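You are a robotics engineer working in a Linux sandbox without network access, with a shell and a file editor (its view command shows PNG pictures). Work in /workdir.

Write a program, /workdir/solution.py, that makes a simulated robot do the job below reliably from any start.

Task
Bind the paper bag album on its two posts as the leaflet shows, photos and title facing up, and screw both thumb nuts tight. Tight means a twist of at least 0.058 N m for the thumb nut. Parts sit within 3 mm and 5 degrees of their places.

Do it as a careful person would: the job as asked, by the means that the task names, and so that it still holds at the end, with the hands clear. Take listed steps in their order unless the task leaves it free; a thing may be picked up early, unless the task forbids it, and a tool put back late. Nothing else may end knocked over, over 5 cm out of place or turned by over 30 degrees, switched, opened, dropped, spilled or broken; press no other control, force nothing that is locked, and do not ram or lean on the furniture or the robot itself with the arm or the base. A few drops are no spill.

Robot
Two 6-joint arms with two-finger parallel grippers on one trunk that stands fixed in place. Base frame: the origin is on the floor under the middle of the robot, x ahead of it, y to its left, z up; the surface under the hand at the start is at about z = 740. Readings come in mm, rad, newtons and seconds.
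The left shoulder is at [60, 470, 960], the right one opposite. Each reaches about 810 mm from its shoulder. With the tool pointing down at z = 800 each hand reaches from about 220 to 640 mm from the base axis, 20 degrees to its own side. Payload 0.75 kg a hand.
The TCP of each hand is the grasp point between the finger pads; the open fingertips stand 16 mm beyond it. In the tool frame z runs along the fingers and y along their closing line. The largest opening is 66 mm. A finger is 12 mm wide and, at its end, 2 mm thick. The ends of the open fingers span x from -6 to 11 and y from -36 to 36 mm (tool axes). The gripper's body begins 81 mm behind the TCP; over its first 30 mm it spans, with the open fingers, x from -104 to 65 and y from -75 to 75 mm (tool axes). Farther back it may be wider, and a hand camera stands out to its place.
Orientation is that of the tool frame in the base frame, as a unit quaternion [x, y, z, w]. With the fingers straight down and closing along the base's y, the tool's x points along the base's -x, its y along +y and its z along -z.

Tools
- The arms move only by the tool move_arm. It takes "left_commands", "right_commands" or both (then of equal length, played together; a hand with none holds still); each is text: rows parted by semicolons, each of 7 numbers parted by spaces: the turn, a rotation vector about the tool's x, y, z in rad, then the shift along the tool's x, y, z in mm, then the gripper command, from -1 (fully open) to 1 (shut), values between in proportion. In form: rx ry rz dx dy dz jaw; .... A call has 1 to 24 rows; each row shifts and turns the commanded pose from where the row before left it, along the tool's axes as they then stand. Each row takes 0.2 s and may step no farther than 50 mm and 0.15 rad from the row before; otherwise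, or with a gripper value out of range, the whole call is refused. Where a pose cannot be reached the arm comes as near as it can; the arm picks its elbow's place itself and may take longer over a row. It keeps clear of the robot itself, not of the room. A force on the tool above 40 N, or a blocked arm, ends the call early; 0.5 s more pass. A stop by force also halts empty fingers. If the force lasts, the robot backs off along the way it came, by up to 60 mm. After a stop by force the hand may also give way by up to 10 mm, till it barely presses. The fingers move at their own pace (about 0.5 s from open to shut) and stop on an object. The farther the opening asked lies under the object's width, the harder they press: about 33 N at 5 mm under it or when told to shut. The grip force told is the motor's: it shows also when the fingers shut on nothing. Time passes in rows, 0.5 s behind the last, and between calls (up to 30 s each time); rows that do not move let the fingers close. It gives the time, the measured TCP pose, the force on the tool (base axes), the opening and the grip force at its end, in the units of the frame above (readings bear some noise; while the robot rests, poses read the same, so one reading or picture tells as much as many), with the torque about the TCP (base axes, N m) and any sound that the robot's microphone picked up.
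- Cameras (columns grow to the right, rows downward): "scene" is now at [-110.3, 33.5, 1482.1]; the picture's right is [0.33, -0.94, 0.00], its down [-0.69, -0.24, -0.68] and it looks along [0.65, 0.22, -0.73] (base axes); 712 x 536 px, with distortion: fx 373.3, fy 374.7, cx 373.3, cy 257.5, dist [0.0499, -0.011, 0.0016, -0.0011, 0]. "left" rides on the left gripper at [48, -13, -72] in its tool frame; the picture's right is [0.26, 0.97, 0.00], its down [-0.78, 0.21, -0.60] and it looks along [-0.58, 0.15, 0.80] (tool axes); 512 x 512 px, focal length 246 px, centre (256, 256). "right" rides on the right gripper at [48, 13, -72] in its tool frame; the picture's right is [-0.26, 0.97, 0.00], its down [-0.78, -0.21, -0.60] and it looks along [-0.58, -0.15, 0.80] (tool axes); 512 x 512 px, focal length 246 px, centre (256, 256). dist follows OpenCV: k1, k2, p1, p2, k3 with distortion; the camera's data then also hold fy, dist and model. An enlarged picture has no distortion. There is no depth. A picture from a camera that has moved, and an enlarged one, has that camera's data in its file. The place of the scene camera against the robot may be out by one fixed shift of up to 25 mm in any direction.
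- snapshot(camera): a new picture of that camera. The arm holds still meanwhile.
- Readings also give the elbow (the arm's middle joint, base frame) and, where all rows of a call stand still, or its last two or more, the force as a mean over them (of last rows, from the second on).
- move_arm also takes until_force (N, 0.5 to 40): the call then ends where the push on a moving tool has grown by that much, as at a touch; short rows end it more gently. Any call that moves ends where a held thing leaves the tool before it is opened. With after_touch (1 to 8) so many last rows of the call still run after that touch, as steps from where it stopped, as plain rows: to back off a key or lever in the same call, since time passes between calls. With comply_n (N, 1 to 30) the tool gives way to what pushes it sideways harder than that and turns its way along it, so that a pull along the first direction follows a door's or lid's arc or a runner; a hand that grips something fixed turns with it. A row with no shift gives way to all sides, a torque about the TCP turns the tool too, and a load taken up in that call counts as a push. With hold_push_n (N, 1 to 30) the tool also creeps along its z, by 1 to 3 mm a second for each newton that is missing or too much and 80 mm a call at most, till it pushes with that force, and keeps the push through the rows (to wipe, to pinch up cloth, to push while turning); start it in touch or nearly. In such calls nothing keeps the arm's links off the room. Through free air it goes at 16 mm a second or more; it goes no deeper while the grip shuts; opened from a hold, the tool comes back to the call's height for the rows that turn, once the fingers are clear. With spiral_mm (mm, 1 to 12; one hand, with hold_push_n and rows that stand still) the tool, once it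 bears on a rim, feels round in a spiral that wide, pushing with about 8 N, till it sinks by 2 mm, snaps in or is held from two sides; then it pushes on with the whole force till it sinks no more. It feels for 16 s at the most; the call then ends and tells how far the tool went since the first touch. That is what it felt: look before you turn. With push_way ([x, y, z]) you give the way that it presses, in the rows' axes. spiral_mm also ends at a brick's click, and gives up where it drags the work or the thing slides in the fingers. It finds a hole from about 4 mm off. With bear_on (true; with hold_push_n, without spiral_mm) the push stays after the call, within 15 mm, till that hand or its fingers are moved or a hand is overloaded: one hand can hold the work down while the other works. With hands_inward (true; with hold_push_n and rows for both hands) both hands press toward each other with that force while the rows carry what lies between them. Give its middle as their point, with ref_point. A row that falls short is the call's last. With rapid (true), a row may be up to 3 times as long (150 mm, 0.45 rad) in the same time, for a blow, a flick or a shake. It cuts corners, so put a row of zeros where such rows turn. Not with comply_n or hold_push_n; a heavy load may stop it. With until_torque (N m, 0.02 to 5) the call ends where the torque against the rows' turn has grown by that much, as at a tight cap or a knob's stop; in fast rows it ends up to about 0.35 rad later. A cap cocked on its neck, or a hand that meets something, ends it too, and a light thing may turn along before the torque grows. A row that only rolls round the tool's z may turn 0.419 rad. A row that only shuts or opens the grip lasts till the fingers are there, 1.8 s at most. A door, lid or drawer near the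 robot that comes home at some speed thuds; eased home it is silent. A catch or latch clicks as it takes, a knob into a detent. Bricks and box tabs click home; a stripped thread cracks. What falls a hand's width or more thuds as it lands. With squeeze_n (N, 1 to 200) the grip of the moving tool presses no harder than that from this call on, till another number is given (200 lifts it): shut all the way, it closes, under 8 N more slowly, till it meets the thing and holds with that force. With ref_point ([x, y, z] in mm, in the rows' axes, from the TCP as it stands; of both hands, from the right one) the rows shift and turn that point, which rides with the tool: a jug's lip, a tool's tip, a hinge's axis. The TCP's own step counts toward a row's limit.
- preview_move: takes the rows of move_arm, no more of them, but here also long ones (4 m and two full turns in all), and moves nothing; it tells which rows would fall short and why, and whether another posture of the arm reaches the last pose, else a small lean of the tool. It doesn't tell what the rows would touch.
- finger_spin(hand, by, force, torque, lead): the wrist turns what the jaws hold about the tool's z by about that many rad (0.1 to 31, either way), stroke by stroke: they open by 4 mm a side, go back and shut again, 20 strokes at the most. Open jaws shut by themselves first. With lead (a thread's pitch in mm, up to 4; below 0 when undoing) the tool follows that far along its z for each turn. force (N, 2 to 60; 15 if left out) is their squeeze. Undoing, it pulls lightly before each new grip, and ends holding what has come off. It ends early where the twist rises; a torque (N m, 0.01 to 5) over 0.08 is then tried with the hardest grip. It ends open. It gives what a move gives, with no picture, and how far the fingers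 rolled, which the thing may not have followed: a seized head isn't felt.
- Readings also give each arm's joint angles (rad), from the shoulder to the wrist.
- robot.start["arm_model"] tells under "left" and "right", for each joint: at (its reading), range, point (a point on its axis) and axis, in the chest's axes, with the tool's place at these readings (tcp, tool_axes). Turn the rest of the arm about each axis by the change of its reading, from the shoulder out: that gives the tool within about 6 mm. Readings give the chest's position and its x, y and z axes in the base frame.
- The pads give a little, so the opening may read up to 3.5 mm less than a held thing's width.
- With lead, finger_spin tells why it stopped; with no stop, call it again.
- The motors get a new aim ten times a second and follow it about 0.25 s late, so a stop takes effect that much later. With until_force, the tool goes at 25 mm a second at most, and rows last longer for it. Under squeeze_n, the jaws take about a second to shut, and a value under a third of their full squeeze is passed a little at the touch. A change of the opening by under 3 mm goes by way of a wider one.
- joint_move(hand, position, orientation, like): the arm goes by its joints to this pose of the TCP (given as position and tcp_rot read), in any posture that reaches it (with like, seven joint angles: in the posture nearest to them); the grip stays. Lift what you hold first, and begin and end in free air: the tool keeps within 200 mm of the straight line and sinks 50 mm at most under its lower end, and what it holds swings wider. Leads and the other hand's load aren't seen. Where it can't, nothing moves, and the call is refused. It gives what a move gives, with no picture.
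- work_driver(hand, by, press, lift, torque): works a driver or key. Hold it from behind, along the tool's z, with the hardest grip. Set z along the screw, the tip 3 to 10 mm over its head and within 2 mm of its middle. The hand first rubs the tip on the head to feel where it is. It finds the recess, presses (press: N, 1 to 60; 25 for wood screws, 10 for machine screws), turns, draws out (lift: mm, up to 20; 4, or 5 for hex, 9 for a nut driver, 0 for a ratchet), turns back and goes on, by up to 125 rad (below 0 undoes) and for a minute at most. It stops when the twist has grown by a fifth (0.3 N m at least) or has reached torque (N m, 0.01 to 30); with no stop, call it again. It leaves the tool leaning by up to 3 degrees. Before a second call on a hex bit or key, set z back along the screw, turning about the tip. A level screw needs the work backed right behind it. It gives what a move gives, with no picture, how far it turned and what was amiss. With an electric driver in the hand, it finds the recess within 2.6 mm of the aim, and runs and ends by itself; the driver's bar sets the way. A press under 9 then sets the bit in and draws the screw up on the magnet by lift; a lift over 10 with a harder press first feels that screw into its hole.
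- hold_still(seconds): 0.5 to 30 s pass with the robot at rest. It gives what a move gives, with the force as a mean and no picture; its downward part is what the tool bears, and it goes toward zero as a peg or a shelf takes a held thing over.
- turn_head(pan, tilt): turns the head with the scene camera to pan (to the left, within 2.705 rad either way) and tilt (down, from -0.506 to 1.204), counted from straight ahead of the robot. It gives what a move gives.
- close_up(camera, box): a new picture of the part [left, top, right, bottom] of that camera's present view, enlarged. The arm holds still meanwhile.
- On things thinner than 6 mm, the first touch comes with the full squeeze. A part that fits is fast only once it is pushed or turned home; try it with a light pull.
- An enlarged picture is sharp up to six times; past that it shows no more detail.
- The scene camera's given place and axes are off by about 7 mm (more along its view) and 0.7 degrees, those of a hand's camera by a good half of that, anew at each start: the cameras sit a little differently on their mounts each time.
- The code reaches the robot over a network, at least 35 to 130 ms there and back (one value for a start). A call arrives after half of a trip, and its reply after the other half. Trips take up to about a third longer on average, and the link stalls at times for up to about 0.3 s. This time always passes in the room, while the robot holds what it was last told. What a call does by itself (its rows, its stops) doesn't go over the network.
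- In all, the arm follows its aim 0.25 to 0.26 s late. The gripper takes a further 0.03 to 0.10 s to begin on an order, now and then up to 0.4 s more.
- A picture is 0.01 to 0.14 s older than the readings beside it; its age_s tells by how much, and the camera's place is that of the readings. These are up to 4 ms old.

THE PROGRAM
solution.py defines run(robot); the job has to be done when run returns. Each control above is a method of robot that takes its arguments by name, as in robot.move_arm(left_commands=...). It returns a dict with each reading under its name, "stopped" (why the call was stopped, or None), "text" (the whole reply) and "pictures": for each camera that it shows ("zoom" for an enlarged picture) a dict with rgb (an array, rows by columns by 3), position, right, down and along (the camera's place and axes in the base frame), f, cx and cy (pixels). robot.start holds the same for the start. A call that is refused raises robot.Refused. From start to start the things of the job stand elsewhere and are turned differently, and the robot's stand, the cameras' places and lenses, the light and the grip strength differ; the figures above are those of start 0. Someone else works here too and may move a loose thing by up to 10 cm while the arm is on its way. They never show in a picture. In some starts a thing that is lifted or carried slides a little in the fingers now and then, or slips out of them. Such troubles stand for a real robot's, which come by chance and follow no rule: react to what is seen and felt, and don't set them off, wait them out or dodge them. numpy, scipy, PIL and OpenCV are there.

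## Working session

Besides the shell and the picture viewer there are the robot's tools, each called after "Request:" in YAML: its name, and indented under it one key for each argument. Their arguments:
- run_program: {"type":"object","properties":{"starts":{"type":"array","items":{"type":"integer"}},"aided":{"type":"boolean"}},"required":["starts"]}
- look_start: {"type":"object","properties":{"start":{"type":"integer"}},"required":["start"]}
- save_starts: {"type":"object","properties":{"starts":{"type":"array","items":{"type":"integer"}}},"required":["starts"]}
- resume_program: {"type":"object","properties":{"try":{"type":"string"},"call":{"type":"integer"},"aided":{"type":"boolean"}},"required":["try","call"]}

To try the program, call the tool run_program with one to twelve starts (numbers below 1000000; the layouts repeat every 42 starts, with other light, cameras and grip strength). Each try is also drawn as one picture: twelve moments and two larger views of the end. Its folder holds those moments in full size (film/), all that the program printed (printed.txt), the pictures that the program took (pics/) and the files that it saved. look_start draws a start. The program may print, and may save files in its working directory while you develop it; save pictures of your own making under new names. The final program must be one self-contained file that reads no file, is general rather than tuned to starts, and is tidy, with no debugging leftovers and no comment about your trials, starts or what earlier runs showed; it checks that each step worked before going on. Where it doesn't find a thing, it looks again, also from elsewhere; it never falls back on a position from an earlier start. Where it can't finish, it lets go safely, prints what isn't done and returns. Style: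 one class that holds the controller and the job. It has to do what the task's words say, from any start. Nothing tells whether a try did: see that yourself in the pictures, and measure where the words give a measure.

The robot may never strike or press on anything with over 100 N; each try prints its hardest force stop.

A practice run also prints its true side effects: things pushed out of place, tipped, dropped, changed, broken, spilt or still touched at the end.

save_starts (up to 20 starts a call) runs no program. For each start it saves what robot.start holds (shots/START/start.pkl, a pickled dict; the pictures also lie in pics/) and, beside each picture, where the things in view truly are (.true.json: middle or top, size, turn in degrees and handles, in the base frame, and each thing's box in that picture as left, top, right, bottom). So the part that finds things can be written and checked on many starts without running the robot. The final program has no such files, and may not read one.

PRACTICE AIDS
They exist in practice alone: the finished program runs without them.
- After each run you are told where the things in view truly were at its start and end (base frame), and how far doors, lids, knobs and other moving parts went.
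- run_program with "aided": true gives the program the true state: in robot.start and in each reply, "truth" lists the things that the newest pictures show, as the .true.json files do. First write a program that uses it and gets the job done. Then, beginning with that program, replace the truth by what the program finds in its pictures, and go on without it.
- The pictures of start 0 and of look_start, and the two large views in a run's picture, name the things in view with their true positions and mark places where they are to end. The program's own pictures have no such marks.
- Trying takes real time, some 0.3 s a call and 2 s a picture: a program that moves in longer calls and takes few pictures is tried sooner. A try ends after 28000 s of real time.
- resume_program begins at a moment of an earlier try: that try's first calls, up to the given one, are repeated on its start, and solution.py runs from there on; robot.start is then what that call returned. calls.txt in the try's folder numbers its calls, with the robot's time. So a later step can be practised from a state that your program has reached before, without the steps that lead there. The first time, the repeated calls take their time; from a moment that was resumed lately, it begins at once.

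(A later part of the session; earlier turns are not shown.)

```bash
cd /workdir; ls; wc -l src/*; cat dev/build.py; cat src/78_board.py; cat dev/devbot.py
```

```text
dev
out.txt
pics
runs
shots
solution.py
src
start0
   115 src/00_head.py
    31 src/05_init.py
   203 src/10_arm.py
   234 src/20_see.py
   244 src/30_plan.py
   211 src/40_match.py
   247 src/45_survey.py
   118 src/50_grip.py
    73 src/60_hold.py
   118 src/70_sheets.py
   139 src/75_loose.py
    56 src/78_board.py
   152 src/80_nuts.py
    70 src/90_job.py
  2011 total
"""Joins /workdir/src into one file with one class."""
import glob,sys,re
def build():
    fs=sorted(glob.glob('/workdir/src/[0-9]*.py')); head=open(fs[0]).read(); body=[]; const=[]; func=[]; tail=''
    for f in fs[1:]:
        t=open(f).read(); pre,b=t.split('class Part:\n',1)
        if '#TAIL\n' in b: b,tail=b.split('#TAIL\n')
        c,_,fn=pre.partition('#FUNC\n')
        if c.strip(): const.append(c.strip('\n'))
        if fn.strip(): func.append(fn.strip('\n'))
        body.append(b.strip('\n'))
    head=head.replace('#CONST\n',''.join('\n'+c+'\n' for c in const)).replace('#FUNC\n',''.join('\n\n'+c+'\n' for c in func))
    return head+'\n\nclass AlbumBinder:\n    """Drives both arms and does the job with them."""\n\n'+'\n\n'.join(body)+'\n'+('\n\n'+tail.lstrip('\n') if tail else '')
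if __name__=='__main__': open(sys.argv[1] if len(sys.argv)>1 else '/workdir/dev/core.py','w').write(build())
# How far an end of the board is drawn toward the robot; its middle then moves about half as far.
DRAW = 70.0
#FUNC
class Part:
    # --------------------------------------------------------------- the board

    def take_bearings(self, yaws):
        """Finds the board, which is turned by about one of these angles, and has the arms start afresh from it."""
        self.origin, yaw = self.find_board(yaws)
        for arm in self.arms:
            arm.usual[ORIGIN], arm.usual[YAW] = self.origin, yaw
            arm.state, arm.doubt, arm.misfit, arm.looks, arm.tips = arm.usual.copy(), np.eye(26), 0.0, [], None
        return yaw

    def plan_draw(self, arm):
        """The tool's pose on the rail or the empty holder by which an arm can draw its end of the board."""
        handles = ({'rail%d' % i: [x, np.mean(RAIL_ENDS), MAT + 3] for i, x in enumerate(RAILS)} if arm is self.left
                   else {'slot%d' % i: [x, RACK, MAT + 6] for i, x in enumerate(SLOTS)})
        along, tilt, side = lattice([-45, -20, 0, 20, 45], np.radians([-30, -15, 0, 15, 30]), [1, -1]).T
        axes, found = frame(np.outer(np.sin(tilt), Y) - np.outer(np.cos(tilt), Z), np.outer(side, X)), []
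        for name, spot in handles.items():
            tcp = spot + np.outer(along, Y) - axes @ [3.5, 0, 16]
            awkward = 2 * abs(tilt) + abs(along) / 20 + abs(spot[0]) / 200
            found += zip(self.reach_cost(arm, tcp, axes, 40, [name]) + awkward, tcp, axes)
        cost, tcp, axes = min(found, key=lambda each: each[0])
        if not np.isfinite(cost):
            raise Trouble('the board cannot be gripped')
        return tcp, axes

    def draw_board(self, names):
        """Draws that end of the board a little nearer at which one of these things lies out of reach; only once."""
        if self.board_drawn or not names:
            return False
        arm = min(self.arms, key=lambda arm: norm(self.loose[names[0]].middle - self.shoulder(arm)))
        tcp, axes = self.plan_draw(arm)
        self.park(self.other(arm))
        self.set_jaws(arm, 40, 1)
        self.travel(arm, self.solve(arm, tcp + 35 * Z, axes))
        self.look(arm)
        self.glide(arm, tcp, axes, pace=0.3)
        if not 4 < self.grasp(arm, 200) < 26:
            raise Trouble('the board was not gripped')
        self.board_drawn, self.misses, before = True, 0, self.origin
        self.pull(arm, tcp, axes)
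        self.glide(arm, *self.pose(arm), learn=False)
        self.release(arm, 40)
        self.park(arm)
        yaw = self.take_bearings(-arm.side * np.array([0.15, 0.1, 0.2, 0.05, 0.25, 0.0]))
        for name, thing in self.things.items():
            if name.startswith(('stand', 'leaflet')):
                self.things[name] = box((thing[:3] + before - self.origin) @ about(Z, yaw), thing[3:6], -yaw)
        self.prepare(False)
        return True

    def pull(self, arm, tcp, axes):
        self.glide(arm, tcp - DRAW * X, axes, pace=0.12, learn=False)
import sys,pickle,os,time,traceback
from core import *
from PIL import Image
np.set_printoptions(precision=2,suppress=True,linewidth=200)
D=np.radians
class Dev(AlbumBinder):
    def __init__(s,robot,resume=None):
        s.n=0; s.log=[]; s.truth=robot.start.get('truth'); s.out=open('out.txt','w',buffering=1)
        if resume:
            s.__dict__.update(pickle.load(open(resume,'rb'))); s.robot=robot
            if 'left_position' in robot.start: s.now=robot.start
        else: super().__init__(robot)
        s.t0=time.time()
        if s.truth and not resume: s.B=np.zeros(3); any('board' in t['name'] for t in s.truth) and s.trueB()
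    quiet=loud=False; lastfit=None; limit=1500
    def say(s,*a): s.quiet or print(s.n,*a,file=s.out)
    def call(s,control,**k):
        if s.n>s.limit: s.quiet=False; s.say('GIVE UP'); s.save(); raise SystemExit
        r=super().call(control,**k); s.n+=1
        if r.get('truth'): s.truth=r['truth']
        s.log.append((s.n,control,k,{a:b for a,b in r.items() if a!='pictures'},[(a.aim,a.state) for a in s.arms]))
        if r.get('sound') or 'sound' in r['text'] or 'heard' in r['text']: s.quiet=False; s.say('SOUND',[l for l in r['text'].split('\n') if 'sound' in l or 'heard' in l])
        if r['stopped'] or 'reach' in r['text']: s.quiet=False; s.say('STOP',r['stopped'],r['text'][:200].replace('\n',' | '))
        return r
    def keep(s,view,name):
        pickle.dump(view,open('v%04d_%s.pkl'%(s.n,name),'wb')); return view
    def look(s,arm,*a,**k):
        m=arm.misfit; p0=s.pose(arm)[0]; v=super().look(arm,*a,**k); s.say('look',arm.name,v.fixed,'%.1f'%(arm.misfit-m),s.pose(arm)[0]-p0)
        v.q=s.joints(arm); v.tool=s.pose(arm); return s.keep(v,arm.name)
    def zoom(s,arm,*a,**k):
        v=super().zoom(arm,*a,**k); v.tool=s.pose(arm); return s.keep(v,arm.name+'z')
    def check(s,name):
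        pickle.dump({k:v for k,v in s.__dict__.items() if k not in('robot','out','log')},open('ck_%s.pkl'%name,'wb')); s.say('CHECK',name); s.save()
    def save(s): pickle.dump(s.log,open('log.pkl','wb'))
    def true(s,name):
        return [dict(t,at=np.array(t['centre'])-s.B) for t in s.truth if name in t['name']]
    def aided_origin(s):
        B=[t for t in s.truth if 'board' in t['name']][0]['centre']; s.B=np.array([B[0],B[1],0.])
        for a in s.arms: a.state[ORIGIN]=s.B-[1.5,0,0]; a.doubt[16,16]=a.doubt[17,17]=4
    def jump(s,arm,p,R,**k):
        q=s.solve(arm,np.array(p,float),R)
        if (q<JOINT_LOW).any() or (q>JOINT_HIGH).any(): s.say('LIMIT',p,q); return False
        return s.follow(arm,np.linspace(s.joints(arm),q,40)[1:],**k)
    def count_squares(s,v):
        p=v.p.copy(); r=super().count_squares(v); s.say('  squares',r,(v.p-p)/25.4); return r
    def scene(s,P): return s.keep(super().scene(P),'scene')
    def see_nut(s,*a):
        x=super().see_nut(*a); s.say('  see_nut',x and (x.middle,x.axes[:,2],round(x.worth,2))); return x
    def fix_nut(s,arm,v):
        m=arm.held.middle; super().fix_nut(arm,v); s.say('  held nut',arm.held.middle-m,'rel',(s.carried(arm).middle-s.posts).ravel())
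    def fix_post(s,v,i):
        m=s.posts[i].copy(); super().fix_post(v,i); s.say('  post moved',s.posts[i]-m)
    def fix_posts(s,*a):
        r=super().fix_posts(*a); s.say('  uppermost',r); return r
    def survey(s):
        super().survey(); s.say('  survey',*['%s%s'%(t.kind[0],t.middle.round().astype(int).tolist()) for t in s.loose.values()])
    def choose(s,*a,**k):
        p=super().choose(*a,**k)
        if p: s.say('  plan',p.name,p.arm.name,'%.1f'%p.cost,'final' if p.final else p.placed.middle,p.taken.middle,'tool',tool_for(p.taken,p.wide)[1][:,2],'skew %.2f'%norm(turn_of(p.wide.axes.T@p.shut.axes)))
        return p
    def achieve(s,step,*a):
        def logged(*a):
            s.say('STEP',step.__name__,a,'t',s.now['t'],'real %.0f'%(time.time()-s.t0))
            try: return step(*a)
            except Exception as e:
                s.say('TROUBLE',repr(e),' < '.join('%s:%d'%(f.name,f.lineno) for f in traceback.extract_tb(e.__traceback__)[:0:-1] if 'core' in f.filename)); s.scene_zoom([0,0,790],330); s.dump(); s.save(); raise
        super().achieve(logged,*a); s.check(step.__name__+''.join(map(str,a)))
    def draw_back(s):
        try: super().draw_back()
        except Exception as e: s.say('TROUBLE in draw_back',repr(e),' < '.join('%s:%d'%(f.name,f.lineno) for f in traceback.extract_tb(e.__traceback__)[:0:-1] if 'core' in f.filename)); raise
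    def dump(s):
        if s.truth: s.say('  TRUTH',*['%s%s y%d t%d;'%(t['name'].split()[-1],t['at'].astype(int).tolist(),t['yaw'],t['tilt']) for t in s.true('') if 'yaw' in t and 'leaflet' not in t['name']])
    def turn_nut(s,arm,middle,axes,hard):
        s.quiet=True
        try: t=super().turn_nut(arm,middle,axes,hard)
        finally: s.quiet=False
        s.say('  hard' if hard else '  light',t,s.slopes(arm,PAD)[1]-middle)
        return t
    def plan_stroke(s,*a):
        arm,axes=super().plan_stroke(*a); s.say('  stroke',arm.name,len(axes)*5-5,axes[0][:,2]); return arm,axes
    def nut_height(s,i):
        h=super().nut_height(i); s.say('  nut height',h,s.lastfit)
        if s.truth: s.say('  TRUE',[(t['at'].tolist(),t['foot_top_z'],t['tilt']) for n in ('nut','back cover') for t in s.true(n) if t['at'][2]>790])
        return h
    def sightings(s,*a):
        r=super().sightings(*a); s.lastfit=r[1]; return r
    def approach(s,plan):
        s.loud=True
        try: r=super().approach(plan)
        finally: s.loud=False
        if not r: s.say('  NOT THERE'); s.dump()
        return r
    def take(s,plan):
        r=super().take(plan)
        if not r: s.say('  MISSED'); s.dump()
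        return r
    def trueB(s):
        B=[t for t in s.truth if 'board' in t['name']][0]['centre']; s.B=np.array([B[0],B[1],0.])
    def state(s,arm,tag=''):
        p,R=s.pose(arm); n=arm.name
        s.say(tag,n,'t',s.now['t'],p,'z',R[:,2],'w',s.now[n+'_grip_width'],s.now[n+'_gripper_force'],'F',s.now[n+'_ft_force'])
    def scene_zoom(s,P,mm,name='scene'):
        return s.scene(np.array(P)+lattice([-mm,mm],[-mm,mm],[0])*.7)
    def why(s,arm,q,opening=None,without=()):
        keep=s.things,s.loose; th={**s.things,**{k:bounds(t) for k,t in s.loose.items()}}; out={}
        s.things={}; s.loose={}; base=out['mate']=s.clearance(arm,q,opening).min()
        for k in th:
            if k in without: continue
            s.things={k:th[k]}; c=s.clearance(arm,q,opening).min()
            if c<min(base,25): out[k]=c
        s.things,s.loose=keep
        return {k:round(float(v),1) for k,v in out.items()}
    def true_loose(s):
        out=[]
        for t in s.true('strip'): out.append(part('strip',np.r_[t['at'][:2],np.mean(t['foot_top_z'])],about(Z,D(t['yaw']+90))))
        for t in s.true('nut'): out.append(part('nut',np.r_[t['at'][:2],np.mean(t['foot_top_z'])+(0.2 if t['tilt']==90 else 0)],about(Z,D(t['yaw']))@about(Y,D(t['tilt']))))
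        return [changed(o,worth=2) for o in out if o.middle[2]<800]
    def aided_survey(s):
        s.loose={'%s%d'%(t.kind,i):t for i,t in enumerate(s.true_loose())}
    def see_holes(s,view,thing,*a):
        t,fit=super().see_holes(view,thing,*a); s.say('  holes fit %.2f'%fit,'moved',(holes(t)-holes(thing)).ravel(),'rel',(holes(t)-s.posts).ravel()); return t,fit
    def see_posts(s,*a,**k):
        p,fit=super().see_posts(*a,**k); s.say('  posts fit %.2f'%fit,p[:,:2].ravel()); return p,fit
    def settle(s,*a,**k):
        n=s.n; e=super().settle(*a,**k); s.say('  settle %.2f in %d'%(e,s.n-n)); return e
    def set_jaws(s,arm,w,*a,**k):
        t=s.now['t']; r=super().set_jaws(arm,w,*a,**k); s.say('  jaws',w,'->',r,s.now[arm.name+'_gripper_force'],'dt %.1f'%(s.now['t']-t)); return r
    def show_true(s,name):
        s.say('  TRUE',[(t['at'].tolist(),t['yaw'],t['tilt']) for n in (name,'back cover') for t in s.true(n) if abs(t['at'][0]-40)<70 and abs(t['at'][1])<90 and t['at'][2]>790])
    def see_loose(s,view,thing,*a,**k):
        t,fit,share=super().see_loose(view,thing,*a,**k); s.loud and s.say('  loose fit %.2f share %.2f'%(fit,share),t.middle,'moved',t.middle-thing.middle,'%.1f'%np.degrees(turn_of(t.axes@thing.axes.T)[2])); return t,fit,share
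    def pull(s,arm,tcp,axes):
        s.say('  PULL',arm.name,tcp,axes[:,2])
        for d in (25,50,DRAW):
            s.glide(arm,tcp-d*X,axes,pace=.12,learn=False); F=s.now[arm.name+'_ft_force']; w=s.width(arm); p=s.pose(arm)[0]-tcp
            s.scene_zoom([0,0,790],330); s.say('  PULLED',d,p,F,w,[(t['at'],t['yaw']+90) for t in s.true('board')+s.true('back cover')])
    def take_bearings(s,yaws):
        y=super().take_bearings(yaws); s.say('  BEARINGS',s.origin,np.degrees(y),s.truth and [(t['centre'],t['yaw']+90) for t in s.true('board')]); return y
```

```bash
cd /workdir; cat src/00_head.py src/05_init.py src/10_arm.py src/90_job.py
```

```text
"""Binds a paper bag album on its two posts with a two-armed robot.

All places are in mm in the board's frame: x and y from the middle of the
cutting board, z as in the robot's base frame.
"""
from types import SimpleNamespace

import cv2
import numpy as np
from scipy.spatial.transform import Rotation

X, Y, Z = np.eye(3)
DOWN = np.diag([-1.0, 1.0, -1.0])

# The arms.
UPPER_ARM, FOREARM, HAND = np.array([59.55, 0.0, 300.0]), 300.0, 199.7
JOINT_LOW = np.array([-3.0, -1.7, 0.42, -2.98, 0.25, -2.98])
JOINT_HIGH = np.array([3.0, 1.21, 2.9, 2.98, 2.12, 2.98])
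OPENING = 66.0

# What is estimated for each arm: joint offsets, sag under weight, the camera's seat,
# the board's place and turn, and small joint offsets that hold only nearby.
OFFSET, SAG, SEAT, SEAT_TURN = slice(0, 6), slice(6, 10), slice(10, 13), slice(13, 16)
ORIGIN, YAW, NEARBY = slice(16, 19), 19, slice(20, 26)
SPREAD = np.r_[0.016, 0.008, 0.01, 0.04, 0.025, 0.045, [0.002] * 4, [4.0] * 3, [0.006] * 3,
               15.0, 15.0, 1.0, 0.01, [0.0009] * 6]
NUDGES = np.vstack([np.zeros(26), np.diag(SPREAD) * 1e-3])

# The board and the grid printed on it, whose lines stray a little from their pitch.
TABLE, MAT, BOARD = 740.0, 758.0, np.array([165.0, 345.0])
PITCH, GRID = 25.4, np.array([0.0, 12.7])
STRAY = np.zeros((2, 41))
STRAY[0, 14:27] = [-.18, .03, .03, .08, -.13, .13, .15, .14, -.02, .19, -.18, -.18, -.36]
STRAY[1, 7:33] = [-.07, .12, -.33, -.22, -.02, .2, -.13, .02, .24, .46, -.14, .01, .21,
                  -.16, -.34, .06, -.31, -.09, -.21, .11, -.03, .17, -.07, .16, .01, .21]
#CONST

Trouble = RuntimeError


def turn(vector):
    """Rotation matrices from rotation vectors."""
    vector = np.array(vector, float)
    return Rotation.from_rotvec(vector.reshape(-1, 3)).as_matrix().reshape(*vector.shape, 3)


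def turn_of(matrix):
    """Rotation vectors from rotation matrices."""
    matrix = np.array(matrix)
    return Rotation.from_matrix(matrix.reshape(-1, 3, 3)).as_rotvec().reshape(matrix.shape[:-1])


def about(axis, angle):
    """Rotation matrices about a unit axis, for an angle or an array of angles."""
    k = np.cross(np.eye(3), axis)
    angle = np.asarray(angle, float)[..., None, None]
    return np.eye(3) + np.sin(angle) * k + (1 - np.cos(angle)) * (k @ k)


def norm(vector):
    return np.linalg.norm(vector, axis=-1)


def unit(vector):
    return vector / norm(vector)[..., None]


def apply(matrix, vector):
    return np.einsum('...ij,...j->...i', matrix, vector)


def lattice(*axes):
    """All combinations of the given values, one to a row."""
    return np.stack(np.meshgrid(*axes, indexing='ij'), -1).reshape(-1, len(axes)).astype(float)


def project(view, points):
    local = (np.asarray(points, float) - view.p) @ view.R
    return local[..., :2] / np.maximum(local[..., 2:], 1e-3) * view.f + view.c


def rays(view, pixels):
    flat = (np.asarray(pixels, float) - view.c) / view.f
    return np.concatenate([flat, np.ones_like(flat[..., :1])], -1) @ view.R.T


def at_height(view, pixels, z):
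    """Where the rays through these pixels meet a level plane."""
    way = rays(view, pixels)
    return view.p + way * ((z - view.p[2]) / np.minimum(way[..., 2:], -1e-6))


def in_view(view, points, margin=0):
    pixels = project(view, points)
    size = np.array(view.rgb.shape[1::-1])
    ahead = (np.asarray(points) - view.p) @ view.R[:, 2] > 5
    return ahead & (pixels > margin).all(-1) & (pixels < size - 1 - margin).all(-1)


def flatten(view, image, corner, across, down, size, how=cv2.INTER_LINEAR):
    """The picture as it lies on a plane: pixel (i, j) shows corner + i * across + j * down."""
    lens = np.array([[view.f, 0, view.c[0]], [0, view.f, view.c[1]], [0, 0, 1]])
    matrix = lens @ view.R.T @ np.stack([across, down, np.asarray(corner) - view.p], 1)
    return cv2.warpPerspective(image, matrix, tuple(int(n) for n in size), flags=how | cv2.WARP_INVERSE_MAP)


def changed(thing, **values):
    return SimpleNamespace(**{**vars(thing), **values})


def shrunk(view, factor):
    """The same view with a coarser picture."""
    rgb = cv2.resize(view.rgb, None, fx=1 / factor, fy=1 / factor, interpolation=cv2.INTER_AREA)
    return changed(view, rgb=rgb, f=view.f / factor, c=(view.c + 0.5) / factor - 0.5, edges=None)
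#FUNC
# What is fixed on the board: the rack's slots, the nest's outline and the two rails.
SLOTS, RACK, NEST = (-118.0, -60.0, -2.0, 56.0, 117.0), -235.0, ((-26, 106), (-72, 72))
ALBUM, RAILS, RAIL_ENDS = ((-18, 98), (-64, 64)), (8.0, 102.0), (141, 330)
BRACKETS = {'left brackets': (40, 74), 'right brackets': (-74, -40)}
#FUNC
def standing(slot):
    """A box round the sheet in a slot of the rack."""
    return block((SLOTS[slot] - 5, SLOTS[slot] + 5), (RACK - 57, RACK + 57), 886 if slot == 4 else 880)
class Part:
    def __init__(self, robot):
        self.robot, self.now = robot, robot.start
        self.left, self.right = self.arms = self.new_arm('left'), self.new_arm('right')
        self.things, self.loose, self.top, self.caution = {}, {}, 807.0, 1.0
        self.head, self.slots, self.drawn, self.numbers = None, None, None, iter(range(10 ** 6))
        self.chance, self.misses, self.origin, self.board_drawn = np.random.default_rng(0), 0, None, False
        self.posts = np.array([[5.0, 52.0, TIPS], [75.0, 52.0, TIPS]])

    def furnish(self):
        """Enters what stands at a fixed place on and round the board."""
        self.things.update(table=block((-900, 900), (-1200, 1200), TABLE), board=box([0, 0, MAT - 20], [*BOARD, 20]),
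                           stand=block((-900, 178 - self.origin[0]), (-1200, 1200), 835), nest=block(*NEST, 803),
                           stack=block(*ALBUM, self.top), **{name: block((-27, 107), y, 811) for name, y in BRACKETS.items()})
        heights = (TABLE, 752, 768, 790, 815, 845, 885, 940, 1010)
        for i, (foot, top) in enumerate(zip(heights, heights[1:])):
            self.things['leaflet%d' % i] = block((209 + 0.56 * (foot - TABLE), 600), (-420, 420), top)
        for i, (post, x) in enumerate(zip(self.posts, RAILS)):
            self.things['post%d' % i] = box(post - 25 * Z, [3, 3, 25])
            self.things['rail%d' % i] = block((x - 4, x + 4), RAIL_ENDS, 768)
        for i, x in enumerate(SLOTS):
            self.things['slot%d' % i] = block((x - 11, x + 11), (RACK - 63, RACK + 63), 777)
            self.things['sheet%d' % i] = standing(i)
class Part:
    # ------------------------------------------------------------------ the arms

    def new_arm(self, name):
        start = self.robot.start
        arm = SimpleNamespace(
            name=name, side=-1.0 if name == 'left' else 1.0,
            shoulder=np.array(start['arm_model'][name]['point'][1]) + np.round(start['chest position']),
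            state=np.zeros(26), usual=np.zeros(26), doubt=np.eye(26), misfit=0.0, looks=[], tips=None,
            aim=None, calls=0, trim=np.zeros((2, 6)), jaw=-1.0, held=None, gripped=0.0, best_score=0.0)
        arm.state[SAG] = arm.usual[SAG] = [0.002, 0.002, 0.001, 0.001]
        _, _, tcp, axes = self.chain(arm, self.joints(arm))
        view = self.view_of(start['pictures'][name])
        arm.camera = changed(view, p=(view.p - tcp) @ axes, R=axes.T @ view.R, mat_tint=np.zeros(2))
        return arm

    def call(self, control, **arguments):
        reply = getattr(self.robot, control)(**arguments)
        if 'left_position' in reply:
            self.now = reply
        return reply

    @staticmethod
    def chain(arm, q):
        """Elbow, wrist, TCP and tool axes of the ideal arm, in the base frame."""
        q = np.asarray(q)
        waist = about(Z, arm.side * q[..., 0])
        elbow = arm.shoulder + waist @ about(Y, q[..., 1]) @ UPPER_ARM
        fore = waist @ about(Y, q[..., 1] + q[..., 2])
        wrist = elbow + FOREARM * fore[..., 2]
        axes = fore @ about(Z, arm.side * q[..., 3]) @ about(Y, q[..., 4]) @ about(Z, arm.side * q[..., 5])
        return elbow, wrist, wrist + HAND * axes[..., 2], axes

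    @staticmethod
    def unchain(arm, tcp, axes):
        """Joint angles of the ideal arm for poses in the base frame; out of reach it is stretched."""
        wrist = tcp - HAND * axes[..., 2] - arm.shoulder
        upper, crook = norm(UPPER_ARM), np.arctan2(UPPER_ARM[0], UPPER_ARM[2])
        heading = np.arctan2(wrist[..., 1], wrist[..., 0])
        bend = np.arccos(np.clip((norm(wrist) ** 2 - upper ** 2 - FOREARM ** 2) / (2 * upper * FOREARM), -1, 1))
        lean = (np.arctan2(norm(wrist[..., :2]), wrist[..., 2])
                - np.arctan2(FOREARM * np.sin(bend), upper + FOREARM * np.cos(bend)))
        rest = about(Y, -lean - bend) @ about(Z, -heading) @ axes
        return np.stack([arm.side * heading, lean - crook, bend + crook,
                         arm.side * np.arctan2(rest[..., 1, 2], rest[..., 0, 2]),
                         np.arccos(np.clip(rest[..., 2, 2], -1, 1)),
                         arm.side * np.arctan2(rest[..., 2, 1], -rest[..., 2, 0])], -1)

    @staticmethod
    def weights(arm, q):
        """How hard gravity turns the shoulder, the elbow and the first two wrist joints; about 1 at most."""
        fore = q[..., 1] + q[..., 2]
        pitch = np.sin(fore) * np.cos(q[..., 4]) * np.cos(q[..., 3]) + np.cos(fore) * np.sin(q[..., 4])
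        hand = np.sin(fore) * np.cos(q[..., 4]) + np.cos(fore) * np.sin(q[..., 4]) * np.cos(q[..., 3])
        elbow = 0.8 * np.sin(fore) + 0.2 * hand
        return np.stack([0.6 * np.sin(q[..., 1] + 0.2) + 0.4 * elbow, elbow,
                         -np.sin(fore) * np.sin(q[..., 4]) * np.sin(q[..., 3]), pitch], -1)

    def joints(self, arm):
        """The joint readings, refined by the finer reading of the TCP's place."""
        q = np.array(self.now[arm.name + '_joint angles'])[[0, 1, 3, 4, 5, 6]]
        tcp = self.chain(arm, q + np.vstack([np.zeros(6), 1e-5 * np.eye(6)]))[2]
        slope = (tcp[1:] - tcp[0]).T / 1e-5
        miss = self.now[arm.name + '_position'] - tcp[0]
        return q + slope.T @ np.linalg.solve(slope @ slope.T + 300.0 ** 2 * np.eye(3), miss)

    def bending(self, arm, q, state):
        """What the true joint angles have beyond those that are read."""
        extra = state[..., OFFSET] + state[..., NEARBY] + 0 * q
        extra[..., 1:5] += state[..., SAG] * self.weights(arm, q)
        return extra

    def links(self, arm, q, state=None):
        """The true elbow, wrist, TCP and tool axes at these readings, in the board's frame."""
        state = arm.state if state is None else state
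        *points, axes = self.chain(arm, q + self.bending(arm, q, state))
        back = about(Z, -state[..., YAW])
        return [apply(back, point - state[..., ORIGIN]) for point in points] + [back @ axes]

    def pose(self, arm, q=None):
        return self.links(arm, self.joints(arm) if q is None else q)[2:]

    def solve(self, arm, tcp, axes):
        """The readings at which the tool truly has these poses."""
        forth = about(Z, arm.state[YAW])
        q = self.unchain(arm, apply(forth, np.asarray(tcp, float)) + arm.state[ORIGIN], forth @ axes)
        return q - self.bending(arm, q - arm.state[OFFSET], arm.state)

    def lag(self, arm, q, way):
        """How far each joint comes to rest from its command, by the way it last moved; 0 for one at ease."""
        weight = np.r_[0.0, self.weights(arm, q), 0.0]
        sag = np.array([0, 28, 9, 8, 5, 0]) * weight + [0, 6, 0, 0, 0, 0]
        band = np.array([3.1, 7, 7, 2, 4.3, 3.3]) + np.array([0, 18, 2, 2, 0, 0]) * abs(weight)
        return (sag - way * band) / 1000 + arm.trim.mean(0) + way * (arm.trim[0] - arm.trim[1]) / 2

    def take_up(self, arm):
        """Commands the pose where the arm stands, so that its command is known again."""
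        q = self.joints(arm)
        arm.aim, arm.calls = q - self.lag(arm, q, 0), 0
        _, _, tcp, axes = self.chain(arm, arm.aim)
        try:
            self.call('joint_move', hand=arm.name, position=tcp.tolist(),
                      orientation=Rotation.from_matrix(axes).as_quat().tolist(), like=np.insert(arm.aim, 2, 0).tolist())
        except self.robot.Refused:
            arm.aim = q

    def send(self, arm, aims, jaws=None, **options):
        """Plays joint commands as rows of the tool; tells whether all of them were played."""
        jaws = [arm.jaw] * len(aims) if jaws is None else jaws
        rows, last = [], arm.aim
        for aim, jaw in zip(aims, jaws):
            _, _, ends, axes = self.chain(arm, np.array([last, aim]))
            count = int(max(norm(ends[1] - ends[0]) / 47, norm(turn_of(axes[0].T @ axes[1])) / 0.14)) + 1
            steps = np.linspace(last, aim, count + 1)
            _, _, tcp, axes = self.chain(arm, steps)
            for i in range(count):
                row = [*turn_of(axes[i].T @ axes[i + 1]), *((tcp[i + 1] - tcp[i]) @ axes[i]), jaw]
                rows.append((' '.join('%.6f' % value for value in row), steps[i + 1], jaw))
            last = aim
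        for first in range(0, len(rows), 24):
            some = rows[first:first + 24]
            reply = self.call('move_arm', **{arm.name + '_commands': ';'.join(row[0] for row in some)}, **options)
            (_, arm.aim, arm.jaw), arm.calls = some[-1], arm.calls + 1
            short = reply['stopped'] or 'out of reach' in reply['text']
            if short:
                self.take_up(arm)
            if arm.held is not None and self.width(arm) < 0.4 * arm.gripped:
                arm.held = None
                raise Trouble('a part slipped out of the %s hand' % arm.name)
            if short:
                return False
        return True

    def follow(self, arm, path, pace=1.0, jaw=None, learn=True, **options):
        """Moves along finely spaced joint readings, leading each joint by its lag."""
        path = np.vstack([self.joints(arm), path])
        _, _, tcp, axes = self.chain(arm, path)
        cost = np.max([norm(np.diff(tcp, axis=0)) / 35, abs(np.diff(path, axis=0)).max(1) / 0.14,
                       norm(turn_of(axes[:-1].transpose(0, 2, 1) @ axes[1:])) / 0.11], 0)
        cost = np.r_[0, np.cumsum(cost + 1e-9)] / pace
        count = int(cost[-1]) + 1
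        shares = np.r_[0.4, np.ones(count - 1), 0.4] if count > 1 else np.ones(1)
        marks = np.cumsum(shares) / shares.sum() * cost[-1]
        points = np.stack([np.interp(marks, cost, joint) for joint in path.T], 1)
        aims, last, way = [], path[0], np.zeros(6)
        for point in points:
            moves = abs(point - last) > 4e-4
            way, last = np.where(moves, np.sign(point - last), way), np.where(moves, point, last)
            aims.append(point - self.lag(arm, point, way))
        done = self.send(arm, aims, None if jaw is None else [jaw] * len(aims), **options)
        if done and learn:
            miss = np.clip(self.joints(arm) - points[-1], -0.015, 0.015) * abs(way)
            arm.trim[(way < 0).astype(int), np.arange(6)] += np.array([0.2, 0.3, 0.15, 0.1, 0.1, 0.1]) * miss
            arm.trim = np.clip(arm.trim, -0.02, 0.02)
        return done

    def line(self, arm, start, end, count=24):
        """Joint readings along the straight way between two poses."""
        share = np.linspace(0, 1, count + 1)[1:, None]
        axes = start[1] @ turn(share * turn_of(start[1].T @ end[1]))
        return self.solve(arm, start[0] + share * (np.asarray(end[0]) - start[0]), axes)

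    def glide(self, arm, tcp, axes=None, **options):
        start = self.pose(arm)
        return self.follow(arm, self.line(arm, start, (tcp, start[1] if axes is None else axes)), **options)

    def slopes(self, arm, point):
        """The joints, a point that rides with the tool, the tool's axes, and how both follow each joint."""
        q = self.joints(arm)
        places, frames = self.pose(arm, q + np.vstack([np.zeros(6), 1e-5 * np.eye(6)]))
        places = places + frames @ point
        return q, places[0], frames[0], np.hstack([places[1:] - places[0], turn_of(frames[1:] @ frames[0].T)]).T / 1e-5

    def settle(self, arm, goal, axes, point, within=0.7, above=(-1.0, 1.0), slant=(0.025, 0.025, 0.012), tries=6):
        """Brings a point that rides with the tool to where the shoulder alone would lower it onto a goal.

        It ends between the given heights above the goal; what is left of the error sideways is given back.
        """
        for attempt in range(tries + 1):
            q, place, now, slope = self.slopes(arm, point)
            fall, height = slope[:3, 1] / slope[2, 1], place[2] - goal[2]
            aside, skew = goal + height * fall - place, turn_of(axes @ now.T)
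            square, level = (abs(skew) < slant).all(), above[0] < height < above[1]
            if norm(aside) < within and square and level or attempt == tries:
                return norm(aside)
            if square:
                step = np.r_[np.linalg.solve(slope[:3, :3], aside), np.zeros(3)]
            else:
                step = np.linalg.solve(slope, np.r_[aside, skew])
            landing = height + slope[2] @ step - slope[2, 1] * step[1]
            step[1] = 0 if above[0] < landing < above[1] else (np.mean(above) - landing) / slope[2, 1]
            step[[0, 2]] *= norm(slope[:2, [0, 2]].T) * abs(step[[0, 2]]) > 0.55 * within
            self.follow(arm, [q + step])

    def sink(self, arm, point, depth, rows=3, **options):
        """Lowers the tool by the shoulder alone, which leaves the other joints where they stick."""
        q, _, _, slope = self.slopes(arm, point)
        step = -depth / slope[2, 1] * np.eye(6)[1]
        return self.send(arm, np.linspace(q, q + step, rows + 1)[1:] - self.lag(arm, q, np.sign(step)), **options)

    def set_jaws(self, arm, width, rows=3, **options):
        self.send(arm, [arm.aim] * rows, [1 - 2 * width / OPENING] * rows, **options)
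        return self.now[arm.name + '_grip_width']
#FUNC
class Part:
    # ----------------------------------------------------------------- the job

    def prepare(self, again):
        """Finds the board and what lies on it, and learns how the arms stand to it."""
        if self.slots is None:
            self.things = {'table': block((200, 900), (-900, 900), 890)}
            for arm in self.arms:
                arm.state[ORIGIN] = 0
                self.take_up(arm)
            for arm in self.arms:
                self.park(arm)
            self.take_bearings([0.0])
            self.furnish()
            self.slots = self.order_of_slots()
        self.survey()
        for arm in (self.right, self.left):
            self.park(self.other(arm))
            self.calibrate(arm)

    def draw_back(self):
        """Lifts the hands into free air, lays aside a strip or a nut that they hold, and parks them."""
        for arm in self.arms:
            if arm.jaw > 0.9 and (arm.held is None or self.on_thread(arm)):
                self.ungrasp(arm, 27)
            tcp, _ = self.pose(arm)
            if tcp[2] < 890 or arm.held is not None and arm.held.kind == 'sheet':
                self.glide(arm, tcp + np.clip(900 - tcp[2], 45, 60) * Z, pace=0.3, learn=False)
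        for arm in sorted(self.arms, key=lambda arm: arm.held is not None):
            if arm.held is not None and arm.held.kind != 'sheet':
                self.put_aside(arm)
            self.park(arm)

    def achieve(self, step, *arguments):
        """Does a step; after a mishap it draws back, and the step looks how far it has got and goes on."""
        for again in range(5):
            try:
                if again:
                    self.draw_back()
                return step(*arguments, again)
            except Exception:
                if again == 4:
                    raise

    def let_go(self):
        """Leaves both hands empty and clear of the work."""
        self.draw_back()
        if self.right.held is not None:
            self.return_sheet()
            self.park(self.right)

    def work(self):
        steps = [('finding the parts', self.prepare), ('finding the nuts', self.free_nuts)]
        for i, colour in enumerate(PAGES):
            steps += [('the %s page' % colour, self.bind_sheet, i), ('spacer strip %d' % (i + 1), self.bind_strip, 4 - i)]
        steps += [('the front cover', self.bind_sheet, 4), ('the far nut', self.fasten, 1), ('the near nut', self.fasten, 0)]
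        try:
            while steps:
                self.achieve(*steps[0][1:])
                del steps[0]
        except Exception as trouble:
            print('Not done: %s (%s).' % (', '.join(step[0] for step in steps), trouble))
        try:
            self.let_go()
        except Exception as trouble:
            print('The hands could not be brought clear (%s).' % trouble)
#TAIL
def run(robot):
    AlbumBinder(robot).work()
```

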